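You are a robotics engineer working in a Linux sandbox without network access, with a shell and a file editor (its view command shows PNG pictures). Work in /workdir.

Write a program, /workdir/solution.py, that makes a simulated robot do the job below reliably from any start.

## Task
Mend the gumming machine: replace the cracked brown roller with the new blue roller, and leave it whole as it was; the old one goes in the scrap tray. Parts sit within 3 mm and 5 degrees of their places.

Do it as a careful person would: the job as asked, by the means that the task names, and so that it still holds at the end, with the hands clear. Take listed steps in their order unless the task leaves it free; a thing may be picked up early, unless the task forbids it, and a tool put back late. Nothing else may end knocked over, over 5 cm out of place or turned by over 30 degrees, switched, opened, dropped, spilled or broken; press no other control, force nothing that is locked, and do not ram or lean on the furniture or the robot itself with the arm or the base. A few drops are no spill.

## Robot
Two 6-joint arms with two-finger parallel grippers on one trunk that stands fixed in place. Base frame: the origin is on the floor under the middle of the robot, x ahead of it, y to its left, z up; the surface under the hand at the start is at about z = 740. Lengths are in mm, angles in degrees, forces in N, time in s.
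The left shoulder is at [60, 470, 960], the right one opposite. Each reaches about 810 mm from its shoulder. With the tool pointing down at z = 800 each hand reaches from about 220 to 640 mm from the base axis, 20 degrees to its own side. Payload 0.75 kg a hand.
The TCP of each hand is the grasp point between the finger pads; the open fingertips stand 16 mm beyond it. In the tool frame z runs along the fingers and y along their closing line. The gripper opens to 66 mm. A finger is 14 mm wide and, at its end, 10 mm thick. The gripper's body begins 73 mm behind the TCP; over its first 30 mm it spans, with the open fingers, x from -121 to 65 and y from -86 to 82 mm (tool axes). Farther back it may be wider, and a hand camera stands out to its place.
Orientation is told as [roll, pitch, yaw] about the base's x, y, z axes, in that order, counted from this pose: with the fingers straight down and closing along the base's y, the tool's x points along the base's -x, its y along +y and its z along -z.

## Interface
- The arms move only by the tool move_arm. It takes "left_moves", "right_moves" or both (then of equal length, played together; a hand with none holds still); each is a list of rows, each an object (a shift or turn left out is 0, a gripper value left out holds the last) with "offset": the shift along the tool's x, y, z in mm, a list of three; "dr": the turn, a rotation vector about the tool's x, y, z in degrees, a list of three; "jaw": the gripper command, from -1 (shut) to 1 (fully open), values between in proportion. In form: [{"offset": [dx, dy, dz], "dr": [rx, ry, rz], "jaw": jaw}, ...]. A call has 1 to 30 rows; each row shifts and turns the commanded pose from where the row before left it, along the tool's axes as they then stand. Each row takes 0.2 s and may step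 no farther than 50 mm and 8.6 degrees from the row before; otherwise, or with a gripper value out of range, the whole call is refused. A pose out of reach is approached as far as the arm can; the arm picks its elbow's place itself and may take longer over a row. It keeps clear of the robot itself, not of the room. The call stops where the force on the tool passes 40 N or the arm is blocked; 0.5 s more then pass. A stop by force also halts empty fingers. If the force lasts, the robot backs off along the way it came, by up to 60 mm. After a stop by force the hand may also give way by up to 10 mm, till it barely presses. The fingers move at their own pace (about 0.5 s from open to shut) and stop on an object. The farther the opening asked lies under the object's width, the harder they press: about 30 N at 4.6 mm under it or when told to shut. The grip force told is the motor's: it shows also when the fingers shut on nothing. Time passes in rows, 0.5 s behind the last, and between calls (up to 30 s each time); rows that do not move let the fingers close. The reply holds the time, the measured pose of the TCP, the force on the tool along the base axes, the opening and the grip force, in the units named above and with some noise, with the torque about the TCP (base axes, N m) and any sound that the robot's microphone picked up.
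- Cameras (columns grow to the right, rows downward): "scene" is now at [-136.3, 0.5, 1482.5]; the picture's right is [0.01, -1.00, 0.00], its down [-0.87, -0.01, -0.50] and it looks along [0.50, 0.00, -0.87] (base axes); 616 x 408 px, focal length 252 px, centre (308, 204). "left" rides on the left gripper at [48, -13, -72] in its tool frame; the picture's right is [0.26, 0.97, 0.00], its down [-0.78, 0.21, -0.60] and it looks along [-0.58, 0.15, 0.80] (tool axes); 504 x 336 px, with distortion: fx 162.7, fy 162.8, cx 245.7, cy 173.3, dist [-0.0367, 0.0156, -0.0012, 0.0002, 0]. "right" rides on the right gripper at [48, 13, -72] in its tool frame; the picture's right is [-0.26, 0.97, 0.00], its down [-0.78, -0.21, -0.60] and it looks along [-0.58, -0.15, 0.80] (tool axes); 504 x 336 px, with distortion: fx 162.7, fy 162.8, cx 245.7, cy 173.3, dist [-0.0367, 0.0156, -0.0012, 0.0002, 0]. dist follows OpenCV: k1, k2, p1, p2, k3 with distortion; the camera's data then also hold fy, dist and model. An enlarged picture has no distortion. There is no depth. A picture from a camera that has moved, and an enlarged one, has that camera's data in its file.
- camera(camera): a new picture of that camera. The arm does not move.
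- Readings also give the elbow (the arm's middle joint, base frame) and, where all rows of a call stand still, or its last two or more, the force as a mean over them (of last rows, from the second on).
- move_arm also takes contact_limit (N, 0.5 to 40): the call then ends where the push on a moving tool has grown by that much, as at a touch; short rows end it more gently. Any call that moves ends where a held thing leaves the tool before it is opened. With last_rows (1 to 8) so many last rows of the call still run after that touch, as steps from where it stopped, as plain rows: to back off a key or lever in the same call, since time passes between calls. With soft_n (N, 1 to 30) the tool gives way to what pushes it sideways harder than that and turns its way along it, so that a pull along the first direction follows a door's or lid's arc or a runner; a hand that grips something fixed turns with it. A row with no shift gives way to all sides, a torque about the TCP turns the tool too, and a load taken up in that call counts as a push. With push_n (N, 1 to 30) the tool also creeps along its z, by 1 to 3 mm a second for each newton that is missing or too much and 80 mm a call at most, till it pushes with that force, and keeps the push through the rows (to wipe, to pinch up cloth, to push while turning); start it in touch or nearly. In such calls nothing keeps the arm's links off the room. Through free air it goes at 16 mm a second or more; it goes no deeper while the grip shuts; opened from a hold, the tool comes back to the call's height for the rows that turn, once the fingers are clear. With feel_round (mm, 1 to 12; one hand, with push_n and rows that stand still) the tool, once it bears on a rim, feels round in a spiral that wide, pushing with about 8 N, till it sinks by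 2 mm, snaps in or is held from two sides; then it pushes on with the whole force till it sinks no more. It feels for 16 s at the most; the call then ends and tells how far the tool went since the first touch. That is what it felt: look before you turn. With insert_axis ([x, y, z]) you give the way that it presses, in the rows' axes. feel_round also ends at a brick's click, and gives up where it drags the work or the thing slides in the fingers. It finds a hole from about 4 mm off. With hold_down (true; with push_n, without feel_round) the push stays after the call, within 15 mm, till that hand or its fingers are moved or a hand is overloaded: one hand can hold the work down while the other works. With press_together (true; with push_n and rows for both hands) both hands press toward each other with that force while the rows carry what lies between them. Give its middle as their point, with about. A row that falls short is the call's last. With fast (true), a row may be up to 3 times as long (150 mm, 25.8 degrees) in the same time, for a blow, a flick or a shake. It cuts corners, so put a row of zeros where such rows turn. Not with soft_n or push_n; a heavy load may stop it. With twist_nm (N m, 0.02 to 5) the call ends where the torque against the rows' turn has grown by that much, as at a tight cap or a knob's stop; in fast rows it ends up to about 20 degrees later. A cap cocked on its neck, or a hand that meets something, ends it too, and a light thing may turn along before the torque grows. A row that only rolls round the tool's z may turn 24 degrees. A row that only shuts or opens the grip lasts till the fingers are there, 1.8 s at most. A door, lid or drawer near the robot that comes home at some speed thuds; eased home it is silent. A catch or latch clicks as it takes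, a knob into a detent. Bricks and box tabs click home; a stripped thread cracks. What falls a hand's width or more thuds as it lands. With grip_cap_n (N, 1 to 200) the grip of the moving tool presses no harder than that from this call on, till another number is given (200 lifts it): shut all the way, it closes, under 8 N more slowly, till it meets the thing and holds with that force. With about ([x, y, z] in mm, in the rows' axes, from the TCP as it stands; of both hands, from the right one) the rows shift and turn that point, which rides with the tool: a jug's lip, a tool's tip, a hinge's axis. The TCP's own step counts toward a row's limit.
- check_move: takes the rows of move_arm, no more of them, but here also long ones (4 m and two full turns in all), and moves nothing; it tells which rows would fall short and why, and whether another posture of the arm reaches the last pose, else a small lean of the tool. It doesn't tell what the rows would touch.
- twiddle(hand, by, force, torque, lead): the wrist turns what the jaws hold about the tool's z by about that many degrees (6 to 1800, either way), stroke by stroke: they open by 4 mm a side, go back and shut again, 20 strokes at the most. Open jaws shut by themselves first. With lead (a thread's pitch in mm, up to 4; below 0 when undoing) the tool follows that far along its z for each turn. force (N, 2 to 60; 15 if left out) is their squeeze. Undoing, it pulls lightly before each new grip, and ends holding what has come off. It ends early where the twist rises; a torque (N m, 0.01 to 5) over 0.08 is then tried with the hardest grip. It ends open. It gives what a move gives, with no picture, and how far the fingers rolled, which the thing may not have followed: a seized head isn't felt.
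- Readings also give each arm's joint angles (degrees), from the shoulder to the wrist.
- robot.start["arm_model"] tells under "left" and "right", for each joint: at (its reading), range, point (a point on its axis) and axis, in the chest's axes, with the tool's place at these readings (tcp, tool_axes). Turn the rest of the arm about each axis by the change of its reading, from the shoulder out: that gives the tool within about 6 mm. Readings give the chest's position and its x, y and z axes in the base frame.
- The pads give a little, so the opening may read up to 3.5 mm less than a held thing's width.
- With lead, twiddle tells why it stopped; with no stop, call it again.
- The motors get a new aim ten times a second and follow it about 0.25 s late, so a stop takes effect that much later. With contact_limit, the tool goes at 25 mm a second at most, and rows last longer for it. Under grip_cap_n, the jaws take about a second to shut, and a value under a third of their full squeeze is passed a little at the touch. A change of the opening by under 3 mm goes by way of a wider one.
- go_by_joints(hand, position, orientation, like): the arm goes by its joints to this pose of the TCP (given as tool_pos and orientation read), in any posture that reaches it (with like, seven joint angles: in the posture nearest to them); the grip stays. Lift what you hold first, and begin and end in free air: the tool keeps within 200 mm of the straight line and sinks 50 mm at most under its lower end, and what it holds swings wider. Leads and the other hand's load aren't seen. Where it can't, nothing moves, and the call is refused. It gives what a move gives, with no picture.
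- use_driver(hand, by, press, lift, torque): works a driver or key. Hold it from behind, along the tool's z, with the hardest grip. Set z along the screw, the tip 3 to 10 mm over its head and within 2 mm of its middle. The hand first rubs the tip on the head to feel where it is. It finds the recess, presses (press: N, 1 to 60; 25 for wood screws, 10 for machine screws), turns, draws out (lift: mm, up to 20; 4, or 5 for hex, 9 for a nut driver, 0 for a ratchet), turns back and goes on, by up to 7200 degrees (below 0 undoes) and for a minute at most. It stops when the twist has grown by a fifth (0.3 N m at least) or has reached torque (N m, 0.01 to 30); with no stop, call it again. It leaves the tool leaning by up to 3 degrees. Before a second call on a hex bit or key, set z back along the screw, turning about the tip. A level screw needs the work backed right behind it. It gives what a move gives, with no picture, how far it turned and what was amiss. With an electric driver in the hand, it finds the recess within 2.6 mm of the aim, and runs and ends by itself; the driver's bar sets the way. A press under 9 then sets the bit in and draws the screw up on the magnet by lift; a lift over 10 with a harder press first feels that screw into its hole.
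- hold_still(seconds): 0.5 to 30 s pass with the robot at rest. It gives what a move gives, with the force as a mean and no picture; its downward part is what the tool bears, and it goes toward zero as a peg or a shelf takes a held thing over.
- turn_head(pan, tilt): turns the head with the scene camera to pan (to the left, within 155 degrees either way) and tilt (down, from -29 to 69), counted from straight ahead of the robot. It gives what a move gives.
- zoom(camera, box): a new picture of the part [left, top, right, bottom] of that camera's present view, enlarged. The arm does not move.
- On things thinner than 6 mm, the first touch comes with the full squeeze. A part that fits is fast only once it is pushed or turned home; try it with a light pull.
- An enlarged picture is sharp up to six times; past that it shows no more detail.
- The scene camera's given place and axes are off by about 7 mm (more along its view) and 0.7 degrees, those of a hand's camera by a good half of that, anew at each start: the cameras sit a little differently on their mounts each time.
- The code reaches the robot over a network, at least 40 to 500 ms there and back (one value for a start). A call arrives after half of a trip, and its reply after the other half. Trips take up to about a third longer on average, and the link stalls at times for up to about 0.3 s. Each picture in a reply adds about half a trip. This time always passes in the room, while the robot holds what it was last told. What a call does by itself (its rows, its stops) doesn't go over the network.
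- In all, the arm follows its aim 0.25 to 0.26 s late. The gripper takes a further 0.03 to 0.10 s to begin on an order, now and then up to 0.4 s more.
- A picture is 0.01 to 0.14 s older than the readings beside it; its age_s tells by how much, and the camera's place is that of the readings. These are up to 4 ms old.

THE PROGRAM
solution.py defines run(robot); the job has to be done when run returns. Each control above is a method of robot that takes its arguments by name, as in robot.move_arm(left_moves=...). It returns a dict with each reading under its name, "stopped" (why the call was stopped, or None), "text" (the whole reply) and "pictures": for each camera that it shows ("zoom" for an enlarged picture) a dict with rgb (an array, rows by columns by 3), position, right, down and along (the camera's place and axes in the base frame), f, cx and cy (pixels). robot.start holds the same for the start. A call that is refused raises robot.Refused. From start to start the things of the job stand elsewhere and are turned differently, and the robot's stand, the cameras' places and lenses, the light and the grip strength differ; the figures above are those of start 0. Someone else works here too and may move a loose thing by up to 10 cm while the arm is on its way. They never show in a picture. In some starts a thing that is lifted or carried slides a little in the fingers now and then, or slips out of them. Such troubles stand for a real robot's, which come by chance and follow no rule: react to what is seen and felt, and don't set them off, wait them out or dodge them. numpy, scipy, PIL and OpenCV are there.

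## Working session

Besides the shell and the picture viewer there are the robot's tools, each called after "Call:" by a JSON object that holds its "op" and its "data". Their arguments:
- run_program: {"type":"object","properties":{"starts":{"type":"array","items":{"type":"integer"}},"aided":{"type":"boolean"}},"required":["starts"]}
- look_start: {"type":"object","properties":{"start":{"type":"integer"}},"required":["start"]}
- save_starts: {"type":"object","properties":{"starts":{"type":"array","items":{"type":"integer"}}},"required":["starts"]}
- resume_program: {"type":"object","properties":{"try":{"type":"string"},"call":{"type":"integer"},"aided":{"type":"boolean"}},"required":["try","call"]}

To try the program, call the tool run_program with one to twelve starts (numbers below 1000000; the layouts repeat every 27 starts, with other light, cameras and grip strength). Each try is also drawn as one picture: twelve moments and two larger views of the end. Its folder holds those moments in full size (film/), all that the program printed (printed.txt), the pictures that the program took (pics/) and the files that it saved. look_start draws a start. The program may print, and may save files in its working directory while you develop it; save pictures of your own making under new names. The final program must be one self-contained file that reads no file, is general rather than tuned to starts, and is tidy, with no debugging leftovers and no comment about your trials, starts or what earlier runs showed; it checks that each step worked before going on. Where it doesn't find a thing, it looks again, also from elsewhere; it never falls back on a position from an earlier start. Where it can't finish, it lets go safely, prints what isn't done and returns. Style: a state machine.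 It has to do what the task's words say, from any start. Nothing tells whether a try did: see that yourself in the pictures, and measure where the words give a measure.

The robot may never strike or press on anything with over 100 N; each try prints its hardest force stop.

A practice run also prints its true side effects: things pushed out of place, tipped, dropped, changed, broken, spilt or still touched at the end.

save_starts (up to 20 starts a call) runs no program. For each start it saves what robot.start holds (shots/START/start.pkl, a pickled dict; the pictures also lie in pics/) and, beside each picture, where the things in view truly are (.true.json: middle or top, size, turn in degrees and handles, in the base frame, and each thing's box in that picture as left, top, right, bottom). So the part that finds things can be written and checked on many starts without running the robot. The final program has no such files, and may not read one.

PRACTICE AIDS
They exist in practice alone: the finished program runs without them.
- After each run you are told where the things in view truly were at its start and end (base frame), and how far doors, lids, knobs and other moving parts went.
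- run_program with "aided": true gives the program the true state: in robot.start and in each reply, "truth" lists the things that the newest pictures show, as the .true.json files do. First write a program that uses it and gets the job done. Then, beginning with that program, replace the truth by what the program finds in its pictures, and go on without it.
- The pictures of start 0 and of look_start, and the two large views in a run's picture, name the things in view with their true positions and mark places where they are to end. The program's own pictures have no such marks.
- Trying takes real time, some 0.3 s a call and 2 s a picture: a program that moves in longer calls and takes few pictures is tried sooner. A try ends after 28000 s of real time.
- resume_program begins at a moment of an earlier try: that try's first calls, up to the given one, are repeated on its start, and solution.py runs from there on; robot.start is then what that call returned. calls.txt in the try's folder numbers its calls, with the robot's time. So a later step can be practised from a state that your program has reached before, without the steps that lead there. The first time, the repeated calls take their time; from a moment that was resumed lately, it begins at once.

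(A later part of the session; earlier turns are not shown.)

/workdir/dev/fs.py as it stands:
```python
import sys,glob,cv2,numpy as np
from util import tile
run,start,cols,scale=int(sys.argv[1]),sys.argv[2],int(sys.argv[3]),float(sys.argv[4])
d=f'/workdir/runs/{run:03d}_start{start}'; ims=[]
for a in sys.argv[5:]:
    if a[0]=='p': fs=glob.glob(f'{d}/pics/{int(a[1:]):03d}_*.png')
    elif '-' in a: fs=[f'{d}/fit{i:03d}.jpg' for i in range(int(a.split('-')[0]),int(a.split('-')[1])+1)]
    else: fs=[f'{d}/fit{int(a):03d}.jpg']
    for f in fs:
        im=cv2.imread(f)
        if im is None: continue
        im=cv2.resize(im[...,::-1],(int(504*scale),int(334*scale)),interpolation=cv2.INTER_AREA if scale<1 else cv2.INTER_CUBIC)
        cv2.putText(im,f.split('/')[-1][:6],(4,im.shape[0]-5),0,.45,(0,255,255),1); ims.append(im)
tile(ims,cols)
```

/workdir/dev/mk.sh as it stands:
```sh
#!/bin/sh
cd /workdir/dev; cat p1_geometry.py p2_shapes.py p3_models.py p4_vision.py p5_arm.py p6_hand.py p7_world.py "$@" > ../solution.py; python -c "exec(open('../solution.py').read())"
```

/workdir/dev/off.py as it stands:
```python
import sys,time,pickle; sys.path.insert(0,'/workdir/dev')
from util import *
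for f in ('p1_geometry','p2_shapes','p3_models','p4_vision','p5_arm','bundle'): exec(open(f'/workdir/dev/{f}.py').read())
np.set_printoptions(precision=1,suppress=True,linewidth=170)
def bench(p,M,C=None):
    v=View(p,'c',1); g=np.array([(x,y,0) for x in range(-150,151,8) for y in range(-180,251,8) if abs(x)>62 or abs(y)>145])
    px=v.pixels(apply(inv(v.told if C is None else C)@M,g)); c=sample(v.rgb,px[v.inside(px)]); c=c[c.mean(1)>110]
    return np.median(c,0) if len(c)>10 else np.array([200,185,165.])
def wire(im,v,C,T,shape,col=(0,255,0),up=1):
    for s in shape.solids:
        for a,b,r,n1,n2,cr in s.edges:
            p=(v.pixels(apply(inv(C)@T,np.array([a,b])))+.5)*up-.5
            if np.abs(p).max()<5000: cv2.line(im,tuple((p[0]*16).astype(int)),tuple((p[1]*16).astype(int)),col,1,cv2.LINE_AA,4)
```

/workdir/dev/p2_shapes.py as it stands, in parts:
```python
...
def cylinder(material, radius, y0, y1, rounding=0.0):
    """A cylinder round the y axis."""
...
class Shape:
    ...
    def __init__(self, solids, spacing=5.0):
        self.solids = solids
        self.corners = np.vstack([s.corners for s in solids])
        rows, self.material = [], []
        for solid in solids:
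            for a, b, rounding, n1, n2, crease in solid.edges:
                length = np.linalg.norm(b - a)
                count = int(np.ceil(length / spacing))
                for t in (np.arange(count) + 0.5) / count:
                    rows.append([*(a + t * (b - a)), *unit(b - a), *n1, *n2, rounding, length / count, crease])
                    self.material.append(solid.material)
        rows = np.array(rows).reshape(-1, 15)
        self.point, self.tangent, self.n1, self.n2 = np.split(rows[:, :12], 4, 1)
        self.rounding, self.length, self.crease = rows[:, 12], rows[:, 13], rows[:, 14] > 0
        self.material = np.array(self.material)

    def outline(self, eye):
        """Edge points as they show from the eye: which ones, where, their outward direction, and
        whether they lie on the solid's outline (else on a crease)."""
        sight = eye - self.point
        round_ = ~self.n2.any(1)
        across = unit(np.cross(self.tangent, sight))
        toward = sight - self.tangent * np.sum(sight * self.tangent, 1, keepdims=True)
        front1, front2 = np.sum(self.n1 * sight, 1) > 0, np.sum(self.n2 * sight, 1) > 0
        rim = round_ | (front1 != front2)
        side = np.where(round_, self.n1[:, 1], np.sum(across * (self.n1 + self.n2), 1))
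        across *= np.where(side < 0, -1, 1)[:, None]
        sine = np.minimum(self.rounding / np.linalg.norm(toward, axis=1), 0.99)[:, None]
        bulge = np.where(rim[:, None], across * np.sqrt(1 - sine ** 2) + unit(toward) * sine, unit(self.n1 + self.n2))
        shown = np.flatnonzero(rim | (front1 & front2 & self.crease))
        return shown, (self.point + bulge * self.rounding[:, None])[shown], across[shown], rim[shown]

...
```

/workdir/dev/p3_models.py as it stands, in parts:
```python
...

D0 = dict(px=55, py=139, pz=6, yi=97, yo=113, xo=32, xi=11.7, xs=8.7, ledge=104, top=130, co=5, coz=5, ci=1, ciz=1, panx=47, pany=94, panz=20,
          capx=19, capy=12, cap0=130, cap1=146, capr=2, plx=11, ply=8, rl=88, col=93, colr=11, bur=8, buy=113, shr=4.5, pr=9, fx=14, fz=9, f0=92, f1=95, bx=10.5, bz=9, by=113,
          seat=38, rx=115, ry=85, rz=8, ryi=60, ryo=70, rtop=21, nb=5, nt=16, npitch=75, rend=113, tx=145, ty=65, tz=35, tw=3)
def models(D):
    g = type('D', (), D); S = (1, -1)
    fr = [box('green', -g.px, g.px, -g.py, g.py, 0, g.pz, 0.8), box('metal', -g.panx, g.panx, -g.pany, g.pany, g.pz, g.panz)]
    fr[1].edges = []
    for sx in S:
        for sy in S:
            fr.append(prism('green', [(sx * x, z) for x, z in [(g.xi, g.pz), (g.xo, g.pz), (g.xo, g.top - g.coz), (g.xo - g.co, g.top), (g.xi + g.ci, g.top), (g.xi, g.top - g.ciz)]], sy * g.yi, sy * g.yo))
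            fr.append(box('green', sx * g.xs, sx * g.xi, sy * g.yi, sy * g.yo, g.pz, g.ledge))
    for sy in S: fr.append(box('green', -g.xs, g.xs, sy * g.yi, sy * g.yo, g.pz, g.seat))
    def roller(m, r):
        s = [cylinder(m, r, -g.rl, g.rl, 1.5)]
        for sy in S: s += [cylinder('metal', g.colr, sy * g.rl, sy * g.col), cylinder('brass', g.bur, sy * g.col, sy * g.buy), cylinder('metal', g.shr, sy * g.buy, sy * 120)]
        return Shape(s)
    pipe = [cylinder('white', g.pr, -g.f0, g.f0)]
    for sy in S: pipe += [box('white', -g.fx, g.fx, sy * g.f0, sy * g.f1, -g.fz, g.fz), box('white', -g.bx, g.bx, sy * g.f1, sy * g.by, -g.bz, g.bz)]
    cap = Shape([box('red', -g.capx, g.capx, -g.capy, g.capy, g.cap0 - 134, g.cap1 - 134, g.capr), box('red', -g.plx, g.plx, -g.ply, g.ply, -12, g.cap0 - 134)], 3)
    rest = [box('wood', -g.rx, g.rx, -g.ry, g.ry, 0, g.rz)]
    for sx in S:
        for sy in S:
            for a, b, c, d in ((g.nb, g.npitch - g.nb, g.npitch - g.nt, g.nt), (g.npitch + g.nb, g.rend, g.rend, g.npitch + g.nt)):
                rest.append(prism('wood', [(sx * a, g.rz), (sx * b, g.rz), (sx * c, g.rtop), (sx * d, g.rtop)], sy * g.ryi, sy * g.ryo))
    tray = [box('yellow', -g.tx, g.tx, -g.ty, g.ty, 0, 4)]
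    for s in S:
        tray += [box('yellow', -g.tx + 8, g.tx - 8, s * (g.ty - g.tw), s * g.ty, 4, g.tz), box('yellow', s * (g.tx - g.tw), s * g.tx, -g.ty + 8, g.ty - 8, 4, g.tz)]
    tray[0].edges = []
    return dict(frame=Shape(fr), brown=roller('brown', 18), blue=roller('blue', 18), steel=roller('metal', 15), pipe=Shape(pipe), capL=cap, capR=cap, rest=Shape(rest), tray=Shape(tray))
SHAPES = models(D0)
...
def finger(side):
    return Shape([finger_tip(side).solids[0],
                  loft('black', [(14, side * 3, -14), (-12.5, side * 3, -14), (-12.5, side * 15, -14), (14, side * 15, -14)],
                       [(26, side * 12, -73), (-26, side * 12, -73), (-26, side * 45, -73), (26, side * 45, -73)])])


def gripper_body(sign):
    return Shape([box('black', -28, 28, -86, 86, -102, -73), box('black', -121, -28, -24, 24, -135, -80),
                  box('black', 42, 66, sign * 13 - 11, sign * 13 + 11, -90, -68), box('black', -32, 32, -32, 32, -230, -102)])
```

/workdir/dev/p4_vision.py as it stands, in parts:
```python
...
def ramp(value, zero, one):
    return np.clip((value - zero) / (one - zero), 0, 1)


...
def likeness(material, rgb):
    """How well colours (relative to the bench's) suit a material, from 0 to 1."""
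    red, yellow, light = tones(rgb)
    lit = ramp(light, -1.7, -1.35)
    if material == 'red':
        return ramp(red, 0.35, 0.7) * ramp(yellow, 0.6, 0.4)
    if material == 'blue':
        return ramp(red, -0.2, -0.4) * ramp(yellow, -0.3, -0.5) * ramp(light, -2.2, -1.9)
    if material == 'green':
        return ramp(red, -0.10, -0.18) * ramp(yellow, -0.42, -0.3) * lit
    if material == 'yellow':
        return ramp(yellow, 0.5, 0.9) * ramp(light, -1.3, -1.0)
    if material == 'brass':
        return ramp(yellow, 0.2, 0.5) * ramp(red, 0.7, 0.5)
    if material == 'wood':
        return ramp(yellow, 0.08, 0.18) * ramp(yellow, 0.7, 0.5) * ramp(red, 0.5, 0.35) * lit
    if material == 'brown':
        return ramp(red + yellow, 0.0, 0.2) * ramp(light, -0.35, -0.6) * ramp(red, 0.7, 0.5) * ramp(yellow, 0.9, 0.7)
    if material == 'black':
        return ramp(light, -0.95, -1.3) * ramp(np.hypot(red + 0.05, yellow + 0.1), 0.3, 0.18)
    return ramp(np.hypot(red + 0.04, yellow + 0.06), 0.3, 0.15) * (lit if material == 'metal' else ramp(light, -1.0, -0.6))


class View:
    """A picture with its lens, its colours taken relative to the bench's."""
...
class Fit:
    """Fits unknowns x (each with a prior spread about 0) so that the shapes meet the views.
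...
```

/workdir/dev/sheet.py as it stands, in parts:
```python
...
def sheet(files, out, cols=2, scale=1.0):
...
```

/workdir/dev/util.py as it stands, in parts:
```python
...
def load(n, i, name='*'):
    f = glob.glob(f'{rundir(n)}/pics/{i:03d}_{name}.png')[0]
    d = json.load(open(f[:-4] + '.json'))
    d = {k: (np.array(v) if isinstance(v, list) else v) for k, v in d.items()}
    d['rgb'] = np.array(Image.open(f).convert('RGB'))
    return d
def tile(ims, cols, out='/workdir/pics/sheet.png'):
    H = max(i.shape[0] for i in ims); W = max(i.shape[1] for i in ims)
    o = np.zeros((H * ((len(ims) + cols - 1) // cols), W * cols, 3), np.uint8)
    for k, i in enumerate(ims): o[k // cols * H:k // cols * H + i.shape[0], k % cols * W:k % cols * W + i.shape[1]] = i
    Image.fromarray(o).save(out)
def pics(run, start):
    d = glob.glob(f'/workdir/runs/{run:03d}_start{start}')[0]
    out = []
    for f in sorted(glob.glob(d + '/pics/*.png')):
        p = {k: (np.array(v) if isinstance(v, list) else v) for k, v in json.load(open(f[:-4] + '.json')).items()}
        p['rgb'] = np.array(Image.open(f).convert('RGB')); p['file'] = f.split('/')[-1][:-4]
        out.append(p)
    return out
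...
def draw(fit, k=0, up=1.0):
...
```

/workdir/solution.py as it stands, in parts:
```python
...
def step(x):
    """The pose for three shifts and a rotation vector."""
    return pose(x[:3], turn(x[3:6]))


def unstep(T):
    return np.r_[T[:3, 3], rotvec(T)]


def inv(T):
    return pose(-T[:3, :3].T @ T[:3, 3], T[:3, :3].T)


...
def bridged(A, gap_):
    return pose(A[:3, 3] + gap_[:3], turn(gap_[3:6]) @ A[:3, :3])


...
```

View /workdir/pics/sheet.png

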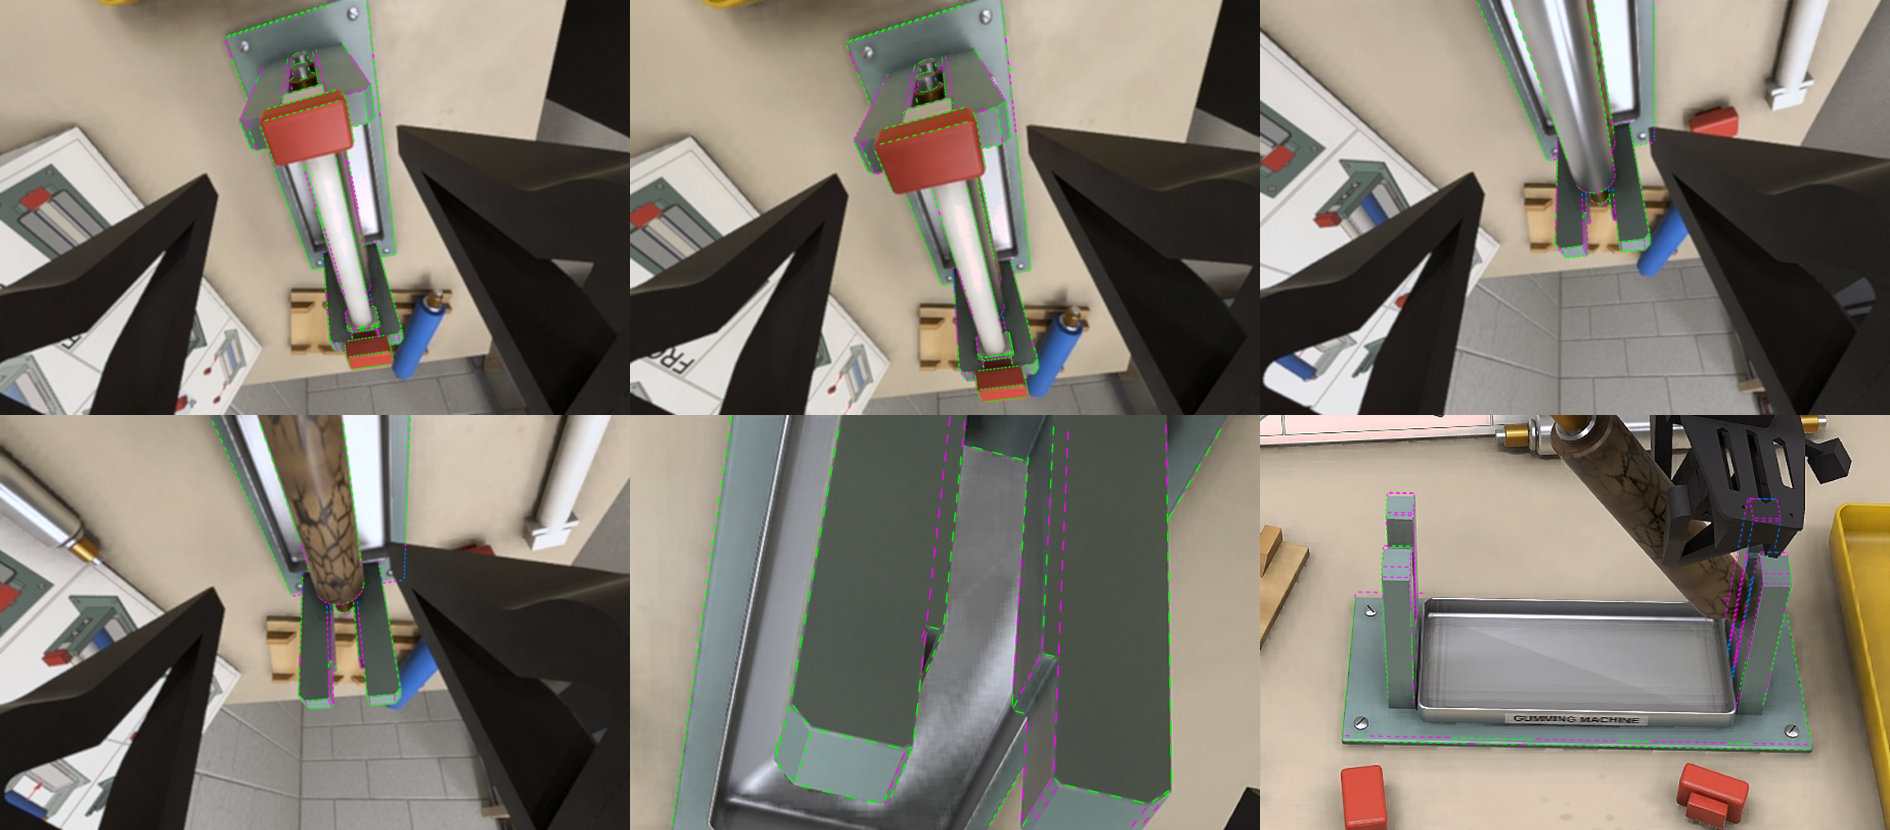

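```bash
cd /workdir/dev && python - <<'EOF'
from util import *
P={int(p['file'][:3]):p['rgb'] for p in pics(11,2)}
def c(i,x,y,w): return cv2.resize(P[i][max(0,y-w*2//3):max(0,y-w*2//3)+w*4//3,max(0,x-w):max(0,x-w)+2*w],(600,400),interpolation=cv2.INTER_CUBIC)
tile([c(161,90,45,70),c(165,100,75,80),c(92,320,180,60),c(93,555,180,60),c(142,520,380,60),c(120,140,165,60)],3)
EOF
```

```text
(no output)
```

View /workdir/pics/sheet.png

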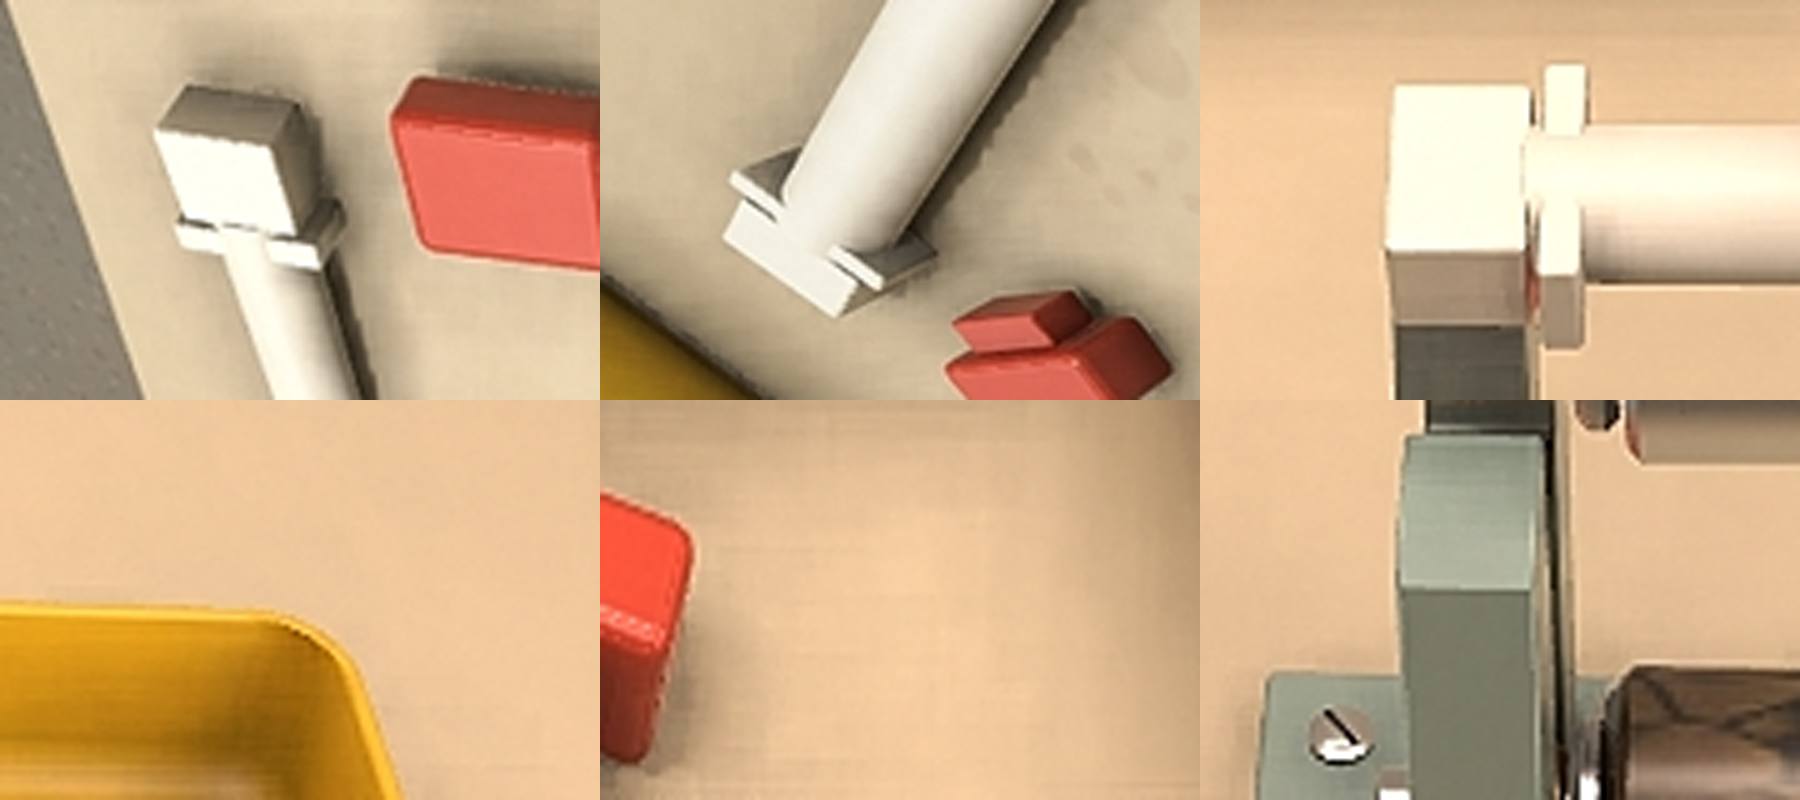

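```bash
cd /workdir/dev
python - <<'EOF'
s=open('p3_models.py').read()
a=s.index('D0 = dict('); b=s.index('def models')
s=s[:a]+'''D0 = dict(px=55, py=139.5, pz=6, yi=97, yo=113, xo=32, xi=11.75, xs=8.75, ledge=104, top=130, co=4, coz=4, ci=1, ciz=1, panx=47, pany=94, panz=20,
          capx=19, capy=12, cap0=130, cap1=146, capr=2.5, plx=11.3, ply=7, rl=89.5, col=93, colr=11.5, bur=8, buy=113, shr=5, pr=9, fx=14, fz=9, f0=91.5, f1=95.5, bx=11, bz=9, b0=97, by=113,
          seat=38, rx=115, ry=85, rz=8, ryi=60, ryo=70, rtop=21, nb=5, nt=16, npitch=75, rend=113, tx=145, ty=65, tz=35, tw=3)
'''+s[b:]
s=s.replace("cylinder('white', g.pr, -g.f0, g.f0)","cylinder('white', g.pr, -g.f0, g.f0)").replace("-g.bx, g.bx, sy * g.f1, sy * g.by","-g.bx, g.bx, sy * g.b0, sy * g.by")
open('p3_models.py','w').write(s)
s=open('p2_shapes.py').read()
s=s.replace('''        self.material = np.array(self.material)
''','''        self.material = np.array(self.material)
        self.seam = np.zeros(len(rows), bool)
        for solid in solids:
            def inside(a, b):
                return np.all((self.point + 0.2 * (a * self.n1 + b * self.n2)) @ solid.normals.T < solid.offsets, 1)
            self.seam |= (self.material == solid.material) & self.crease & (inside(1, -1) | inside(-1, 1)) & ~inside(1, 1)
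''').replace("shown = np.flatnonzero(rim | (front1 & front2 & self.crease))","shown = np.flatnonzero((rim | (front1 & front2 & self.crease)) & ~self.seam)")
open('p2_shapes.py','w').write(s)
s=open('p4_vision.py').read()
s=s.replace("ramp(light, -1.0, -0.6))","ramp(light, -1.3, -0.9))")
open('p4_vision.py','w').write(s)
EOF
cat > a17.py <<'EOF'
exec(open('/workdir/dev/off.py').read())
def mkview(t):
    v=View.__new__(View); v.rgb=t[0].astype(np.float32); v.camera=t[1]; v.f=t[2]; v.centre=t[3]; v.dist=np.zeros(5); v.size=np.array(v.rgb.shape[1::-1]); return v
ims=[]
for tag,vs,fr in pickle.load(open('/workdir/runs/011_start2/log.pkl','rb'))[1]:
    if tag not in ('pipe held','steel held'): continue
    part=tag.split()[0]; V=[mkview(t) for t in vs]
    names=['frame','brown','steel']+(['pipe'] if part=='pipe' else [])
    sh={k:SHAPES[k] for k in names}; sh.update({'right +':finger(1),'right -':finger(-1),'right body':gripper_body(1)})
    T0=fr['right body']; rel={k:inv(T0)@fr[k] for k in ('right','right +','right -','right body',part)}
    def place(x):
        T=bridged(T0,x[:6]); d={**fr,**{k:T@r for k,r in rel.items()}}; d[part]=d[part]@step(x[6:]); return d
    t=time.time(); F=Fit(V,sh,names,place,[1.5,1.5,1.5,.4,.4,.4,.5,3,3,4,5 if part=='pipe' else .01,.6]); print(time.time()-t,F.x,unstep(inv(fr['frame'])@F.frames[part]),F.support)
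    ims+=[draw(F,0,1.6),draw(F,1,1.5)]
tile(ims,2)
print(pickle.load(open('/workdir/shots/2/start.pkl','rb'))['arm_model']['right'])
EOF
python a17.py
```

```text
1.317566156387329 [-0.2  0.3 -1.5 -0.1 -0.   0.1 -0.1  2.  -1.8  7.  -4.9  0.2] [ -1.3   1.3 139.5   9.9  -3.6  -0.4] {'frame': 0.6748670702336731, 'brown': 0.7282343113472166, 'steel': 0.7558149458466223, 'pipe': 0.42719341758221385}
1.0478506088256836 [ 0.   0.  -0.1  0.   0.   0.   0.  -0.   0.  -0.   0.  -0. ] [ -1.6  -2.6 137.4  -0.9   1.1   0.2] {'frame': 0.700267080092201, 'brown': 0.7163517523806281, 'steel': 0.8105826305235018}
{'at': [50.88, 11.56, 0.0, 84.88, -0.14, 84.77, 50.63], 'range': [[-175.0, 175.0], [-104.0, 70.0], [0.0, 0.0], [2.0, 178.0], [-175.0, 175.0], [-105.0, 126.0], [-175.0, 175.0]], 'point': [[60.0, -470.0, -48.0], [60.0, -470.0, 0.0], [60.0, -470.0, 0.0], [134.7, -378.1, 282.0], [260.1, -223.9, 259.6], [322.8, -146.8, 248.4], [321.6, -148.7, 143.6]], 'axis': [[0.0, 0.0, 1.0], [-0.7758, 0.6309, 0.0], [0.0, 0.0, 0.0], [-0.7758, 0.6309, 0.0], [0.627, 0.7709, -0.1121], [-0.776, 0.6307, -0.0025], [-0.0113, -0.0178, -0.9998]], 'slides': [False, False, False, False, False, False, False], 'tcp': [320.6, -150.4, 48.7], 'tool_axes': [[-0.9999, -0.0038, 0.0106], [-0.0039, 0.9998, -0.0178], [-0.0105, -0.0178, -0.9998]]}
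```

View /workdir/pics/sheet.png

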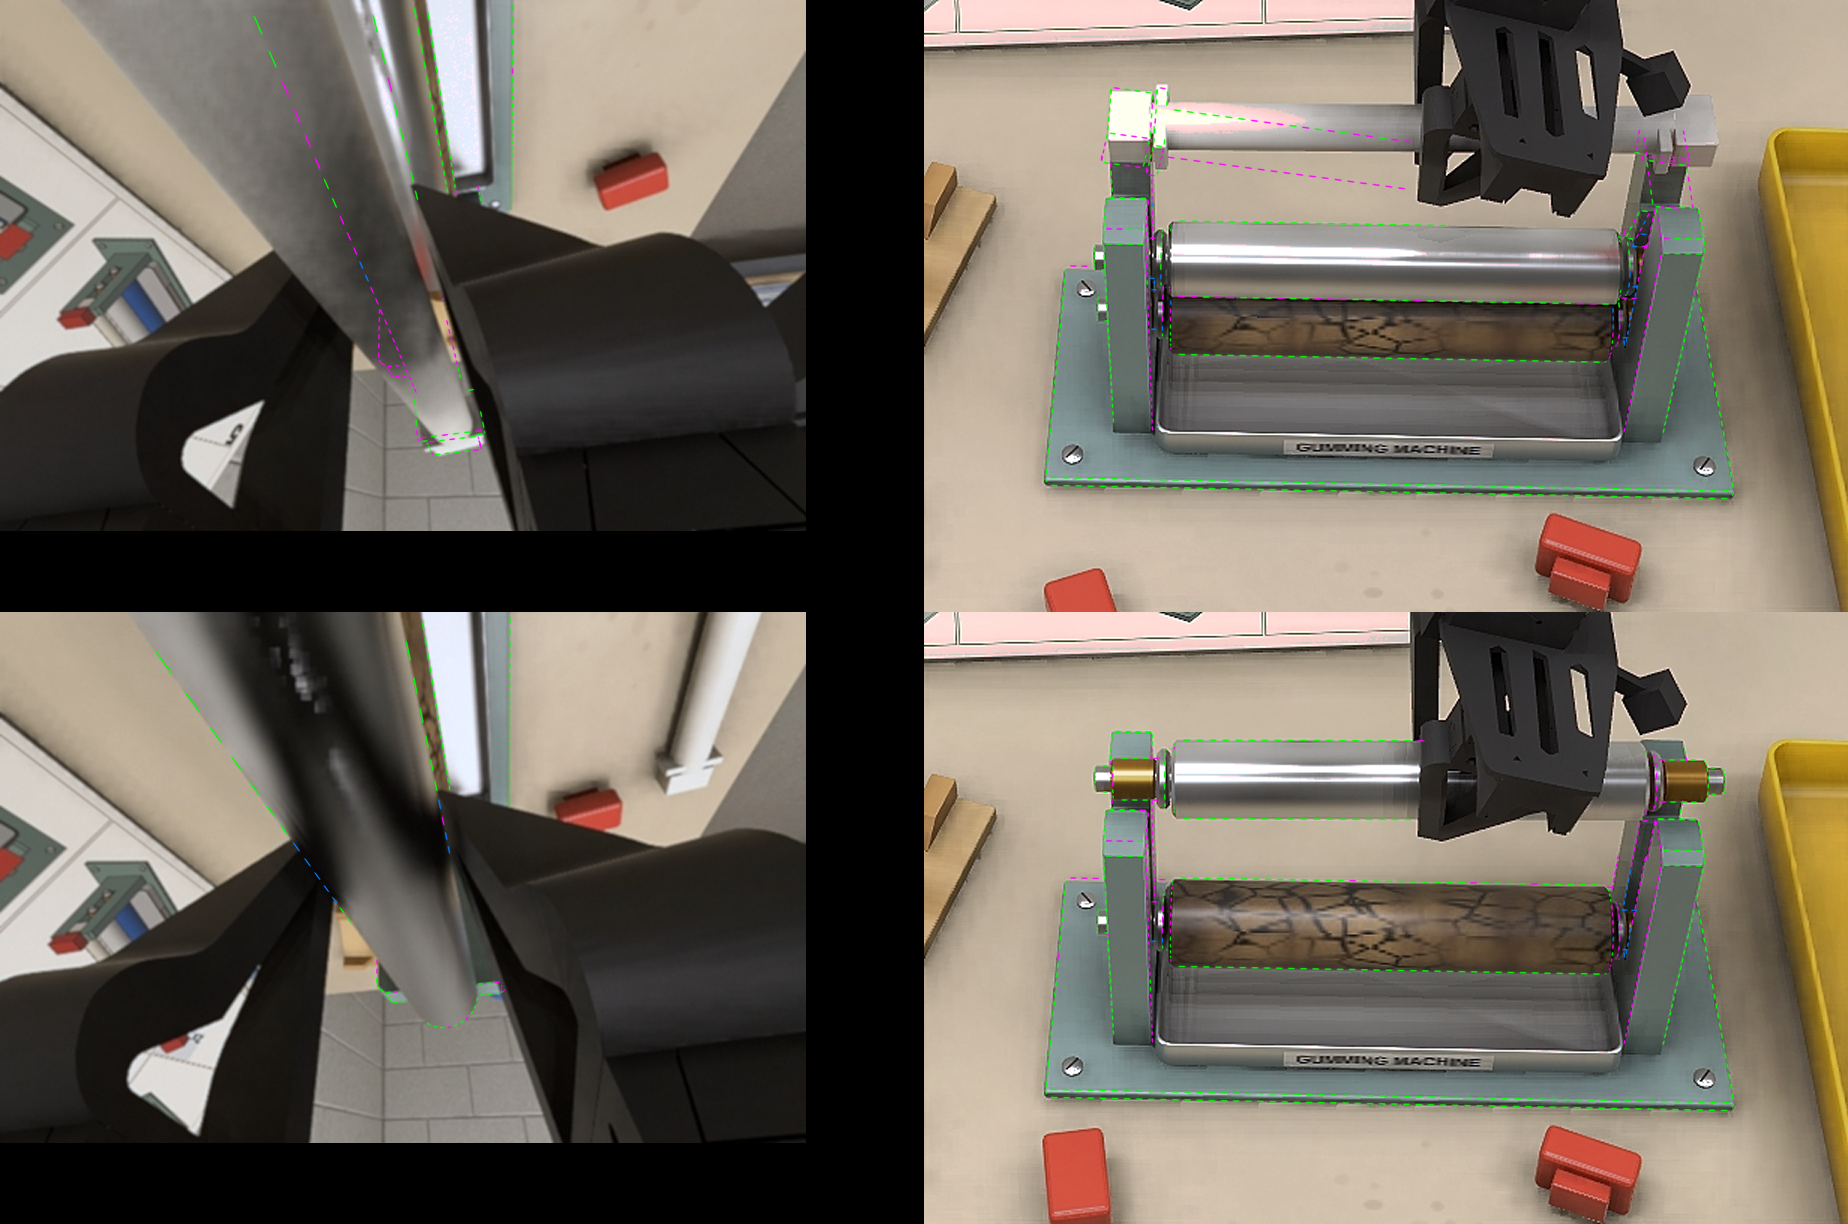

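```bash
cd /workdir; ls; ls dev; wc -l dev/p*.py dev/exp10.py dev/devlog.py
```

```text
dev
pics
runs
shots
solution.py
start0
a12.py
a13.py
a14.py
a15.py
a16.py
a17.py
an11.py
an7.py
base.py
bundle.py
devlog.py
exp10.py
exp8.py
fit0.py
fit_finger.py
fs.py
kin.py
mk.sh
models0.py
off.py
p1_geometry.py
p2_shapes.py
p3_models.py
p4_vision.py
p5_arm.py
p6_hand.py
p7_world.py
sheet.py
top.py
util.py
   72 dev/p1_geometry.py
  113 dev/p2_shapes.py
   54 dev/p3_models.py
  265 dev/p4_vision.py
  147 dev/p5_arm.py
   92 dev/p6_hand.py
  112 dev/p7_world.py
   63 dev/exp10.py
   28 dev/devlog.py
  946 total
```

```bash
cd /workdir/dev; cat p1_geometry.py p2_shapes.py p3_models.py
```

```text
import itertools

import cv2
import numpy as np
from scipy import linalg, ndimage
from scipy.spatial.transform import Rotation

X, Y, Z = np.eye(3)


# ---------------------------------------------------------------- poses (4 x 4 matrices, mm and degrees)

def unit(v):
    v = np.asarray(v, float)
    return v / np.maximum(np.linalg.norm(v, axis=-1, keepdims=True), 1e-12)


def turn(rotvec):
    return cv2.Rodrigues(np.radians(np.asarray(rotvec, float)))[0]


def rotvec(R):
    return Rotation.from_matrix(R[:3, :3]).as_rotvec(degrees=True)


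def pose(p=(0, 0, 0), R=np.eye(3)):
    T = np.eye(4)
    T[:3, :3], T[:3, 3] = R, p
    return T


def step(x):
    """The pose for three shifts and a rotation vector."""
    return pose(x[:3], turn(x[3:6]))


def unstep(T):
    return np.r_[T[:3, 3], rotvec(T)]


def inv(T):
    return pose(-T[:3, :3].T @ T[:3, 3], T[:3, :3].T)


def apply(T, points):
    return np.asarray(points, float) @ T[:3, :3].T + T[:3, 3]


def shifted(T, shift):
    return pose(T[:3, 3] + shift, T[:3, :3])


def gap(A, B):
    """The shift and the turn from one pose to another, in the base's axes."""
    return np.r_[B[:3, 3] - A[:3, 3], rotvec(B[:3, :3] @ A[:3, :3].T)]


def bridged(A, gap_):
    return pose(A[:3, 3] + gap_[:3], turn(gap_[3:6]) @ A[:3, :3])


def flat(x, y, z, yaw):
    return pose((x, y, z), turn(Z * yaw))


def yaw_of(T):
    """The heading of a thing whose length lies along its y."""
    return float(np.degrees(np.arctan2(-T[0, 1], T[1, 1])))


def wrap(angle, period=360):
    return (angle + period / 2) % period - period / 2


# ---------------------------------------------------------------- shapes

class Solid:
    """A convex piece of one material: its bounding planes, and its edges as
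    (end, end, rounding, normal of one face, normal of the other, faces meet in a visible crease)."""

    def __init__(self, material, normals, offsets, edges, corners):
        self.material, self.edges, self.corners = material, edges, np.array(corners, float)
        self.normals, self.offsets = np.array(normals, float), np.array(offsets, float)


def loft(material, low, high, rounding=0.0):
    """The convex solid between two outlines with the same number of corners."""
    low, high = np.array(low, float), np.array(high, float)
    count, middle = len(low), (low.mean(0) + high.mean(0)) / 2
    anchors = np.vstack([low, low[0], high[0]])
    normals = unit(np.vstack([np.cross(np.roll(low, -1, 0) - low, high - low),
                              *[np.cross(ring[1] - ring[0], ring[2] - ring[1]) for ring in (low, high)]]))
    normals *= np.sign(np.sum(normals * (anchors - middle), 1, keepdims=True))
    offsets = np.sum(normals * anchors, 1)

    def corner(side, end):
        faces = [(side - 1) % count, side % count, count + end]
        return np.linalg.solve(normals[faces], offsets[faces] - rounding)

    edges = []
    for i in range(count):
        edges.append((corner(i, 0), corner(i, 1), rounding, normals[i], normals[(i - 1) % count], True))
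        edges += [(corner(i, end), corner(i + 1, end), rounding, normals[i], normals[count + end], True)
                  for end in (0, 1)]
    return Solid(material, normals, offsets, edges, [*low, *high])


def prism(material, outline, y0, y1, rounding=0.0):
    """A convex outline in x and z, drawn out along y."""
    return loft(material, *[[(x, y, z) for x, z in outline] for y in (y0, y1)], rounding)


def box(material, x0, x1, y0, y1, z0, z1, rounding=0.0):
    return prism(material, [(x0, z0), (x1, z0), (x1, z1), (x0, z1)], y0, y1, rounding)


def cylinder(material, radius, y0, y1, rounding=0.0):
    """A cylinder round the y axis."""
    y0, y1 = sorted((y0, y1))
    angles = np.arange(16) * np.pi / 8
    spokes = np.c_[np.cos(angles), 0 * angles, np.sin(angles)]
    edges = [(Y * (y0 + 2), Y * (y1 - 2), radius, side * Y, 0 * Y, False) for side in (1, -1)]
    for a, b in zip(spokes, np.roll(spokes, -1, 0)):
        reach = (radius - rounding) * 1.015
        for y, face in ((y0 + rounding, -Y), (y1 - rounding, Y)):
            edges.append((a * reach + Y * y, b * reach + Y * y, rounding, unit(a + b), face, False))
    return Solid(material, [*spokes, -Y, Y], [*[radius * 0.985] * 16, -y0, y1], edges,
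                 [*(spokes * radius + Y * y0), *(spokes * radius + Y * y1)])


class Shape:
    """Solids that move as one, with points spread along their edges."""

    def __init__(self, solids, spacing=5.0):
        self.solids = solids
        self.corners = np.vstack([s.corners for s in solids])
        rows, self.material = [], []
        for solid in solids:
            for a, b, rounding, n1, n2, crease in solid.edges:
                length = np.linalg.norm(b - a)
                count = int(np.ceil(length / spacing))
                for t in (np.arange(count) + 0.5) / count:
                    rows.append([*(a + t * (b - a)), *unit(b - a), *n1, *n2, rounding, length / count, crease])
                    self.material.append(solid.material)
        rows = np.array(rows).reshape(-1, 15)
        self.point, self.tangent, self.n1, self.n2 = np.split(rows[:, :12], 4, 1)
        self.rounding, self.length, self.crease = rows[:, 12], rows[:, 13], rows[:, 14] > 0
        self.material = np.array(self.material)
        self.seam = np.zeros(len(rows), bool)
        for solid in solids:
            def inside(a, b):
                return np.all((self.point + 0.2 * (a * self.n1 + b * self.n2)) @ solid.normals.T < solid.offsets, 1)
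            self.seam |= (self.material == solid.material) & self.crease & (inside(1, -1) | inside(-1, 1)) & ~inside(1, 1)

    def outline(self, eye):
        """Edge points as they show from the eye: which ones, where, their outward direction, and
        whether they lie on the solid's outline (else on a crease)."""
        sight = eye - self.point
        round_ = ~self.n2.any(1)
        across = unit(np.cross(self.tangent, sight))
        toward = sight - self.tangent * np.sum(sight * self.tangent, 1, keepdims=True)
        front1, front2 = np.sum(self.n1 * sight, 1) > 0, np.sum(self.n2 * sight, 1) > 0
        rim = round_ | (front1 != front2)
        side = np.where(round_, self.n1[:, 1], np.sum(across * (self.n1 + self.n2), 1))
        across *= np.where(side < 0, -1, 1)[:, None]
        sine = np.minimum(self.rounding / np.linalg.norm(toward, axis=1), 0.99)[:, None]
        bulge = np.where(rim[:, None], across * np.sqrt(1 - sine ** 2) + unit(toward) * sine, unit(self.n1 + self.n2))
        shown = np.flatnonzero((rim | (front1 & front2 & self.crease)) & ~self.seam)
        return shown, (self.point + bulge * self.rounding[:, None])[shown], across[shown], rim[shown]

    def hits(self, eye, rays):
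        """For each ray from the eye: how far along it the shape is met (inf if not), and the material there."""
        nearest, material = np.full(len(rays), np.inf), np.full(len(rays), '', 'U8')
        for solid in self.solids:
            rate = rays @ solid.normals.T
            rate[np.abs(rate) < 1e-9] = 1e-9
            t = (solid.offsets - solid.normals @ eye) / rate
            enter, leave = np.where(rate < 0, t, -np.inf).max(1), np.where(rate > 0, t, np.inf).min(1)
            met = (enter < leave) & (enter > 0) & (enter < nearest)
            nearest[met], material[met] = enter[met], solid.material
        return nearest, material

    def distance(self, points):
        """A lower bound on how far each point lies outside the shape."""
        return np.min([(points @ s.normals.T - s.offsets).max(-1) for s in self.solids], 0)


# ---------------------------------------------------------------- the things of the job

D0 = dict(px=55, py=139.5, pz=6, yi=97, yo=113, xo=32, xi=11.75, xs=8.75, ledge=104, top=130, co=4, coz=4, ci=1, ciz=1, panx=47, pany=94, panz=20,
          capx=19, capy=12, cap0=130, cap1=146, capr=2.5, plx=11.3, ply=7, rl=89.5, col=93, colr=11.5, bur=8, buy=113, shr=5, pr=9, fx=14, fz=9, f0=91.5, f1=95.5, bx=11, bz=9, b0=97, by=113,
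          seat=38, rx=115, ry=85, rz=8, ryi=60, ryo=70, rtop=21, nb=5, nt=16, npitch=75, rend=113, tx=145, ty=65, tz=35, tw=3)
def models(D):
    g = type('D', (), D); S = (1, -1)
    fr = [box('green', -g.px, g.px, -g.py, g.py, 0, g.pz, 0.8), box('metal', -g.panx, g.panx, -g.pany, g.pany, g.pz, g.panz)]
    fr[1].edges = []
    for sx in S:
        for sy in S:
            fr.append(prism('green', [(sx * x, z) for x, z in [(g.xi, g.pz), (g.xo, g.pz), (g.xo, g.top - g.coz), (g.xo - g.co, g.top), (g.xi + g.ci, g.top), (g.xi, g.top - g.ciz)]], sy * g.yi, sy * g.yo))
            fr.append(box('green', sx * g.xs, sx * g.xi, sy * g.yi, sy * g.yo, g.pz, g.ledge))
    for sy in S: fr.append(box('green', -g.xs, g.xs, sy * g.yi, sy * g.yo, g.pz, g.seat))
    def roller(m, r):
        s = [cylinder(m, r, -g.rl, g.rl, 1.5)]
        for sy in S: s += [cylinder('metal', g.colr, sy * g.rl, sy * g.col), cylinder('brass', g.bur, sy * g.col, sy * g.buy), cylinder('metal', g.shr, sy * g.buy, sy * 120)]
        return Shape(s)
    pipe = [cylinder('white', g.pr, -g.f0, g.f0)]
    for sy in S: pipe += [box('white', -g.fx, g.fx, sy * g.f0, sy * g.f1, -g.fz, g.fz), box('white', -g.bx, g.bx, sy * g.b0, sy * g.by, -g.bz, g.bz)]
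    cap = Shape([box('red', -g.capx, g.capx, -g.capy, g.capy, g.cap0 - 134, g.cap1 - 134, g.capr), box('red', -g.plx, g.plx, -g.ply, g.ply, -12, g.cap0 - 134)], 3)
    rest = [box('wood', -g.rx, g.rx, -g.ry, g.ry, 0, g.rz)]
    for sx in S:
        for sy in S:
            for a, b, c, d in ((g.nb, g.npitch - g.nb, g.npitch - g.nt, g.nt), (g.npitch + g.nb, g.rend, g.rend, g.npitch + g.nt)):
                rest.append(prism('wood', [(sx * a, g.rz), (sx * b, g.rz), (sx * c, g.rtop), (sx * d, g.rtop)], sy * g.ryi, sy * g.ryo))
    tray = [box('yellow', -g.tx, g.tx, -g.ty, g.ty, 0, 4)]
    for s in S:
        tray += [box('yellow', -g.tx + 8, g.tx - 8, s * (g.ty - g.tw), s * g.ty, 4, g.tz), box('yellow', s * (g.tx - g.tw), s * g.tx, -g.ty + 8, g.ty - 8, 4, g.tz)]
    tray[0].edges = []
    return dict(frame=Shape(fr), brown=roller('brown', 18), blue=roller('blue', 18), steel=roller('metal', 15), pipe=Shape(pipe), capL=cap, capR=cap, rest=Shape(rest), tray=Shape(tray))
SHAPES = models(D0)
SEAT = dict(frame=pose(), brown=pose([0, 0, 46]), blue=pose([0, 0, 46]), steel=pose([0, 0, 79]), pipe=pose([0, 0, 113]), capL=pose([0, 105, 134]), capR=pose([0, -105, 134]))


def finger_tip(side):
    """The last 30 mm of a finger as the hand's camera sees it; its pad lies at y = 0."""
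    tip = loft('black', [(8, 0, 15.7), (-1.9, 0, 15.7), (-1.9, side * 1.5, 15.7), (8, side * 1.5, 15.7)],
               [(14, side * 3, -14), (-12.5, side * 3, -14), (-12.5, side * 15, -14), (14, side * 15, -14)])
    tip.edges = [(*edge[:5], False) for edge in tip.edges if max(edge[0][2], edge[1][2]) > 0]
    return Shape([tip], 1.0)


def finger(side):
    return Shape([finger_tip(side).solids[0],
                  loft('black', [(14, side * 3, -14), (-12.5, side * 3, -14), (-12.5, side * 15, -14), (14, side * 15, -14)],
                       [(26, side * 12, -73), (-26, side * 12, -73), (-26, side * 45, -73), (26, side * 45, -73)])])


def gripper_body(sign):
    return Shape([box('black', -28, 28, -86, 86, -102, -73), box('black', -121, -28, -24, 24, -135, -80),
                  box('black', 42, 66, sign * 13 - 11, sign * 13 + 11, -90, -68), box('black', -32, 32, -32, 32, -230, -102)])
```

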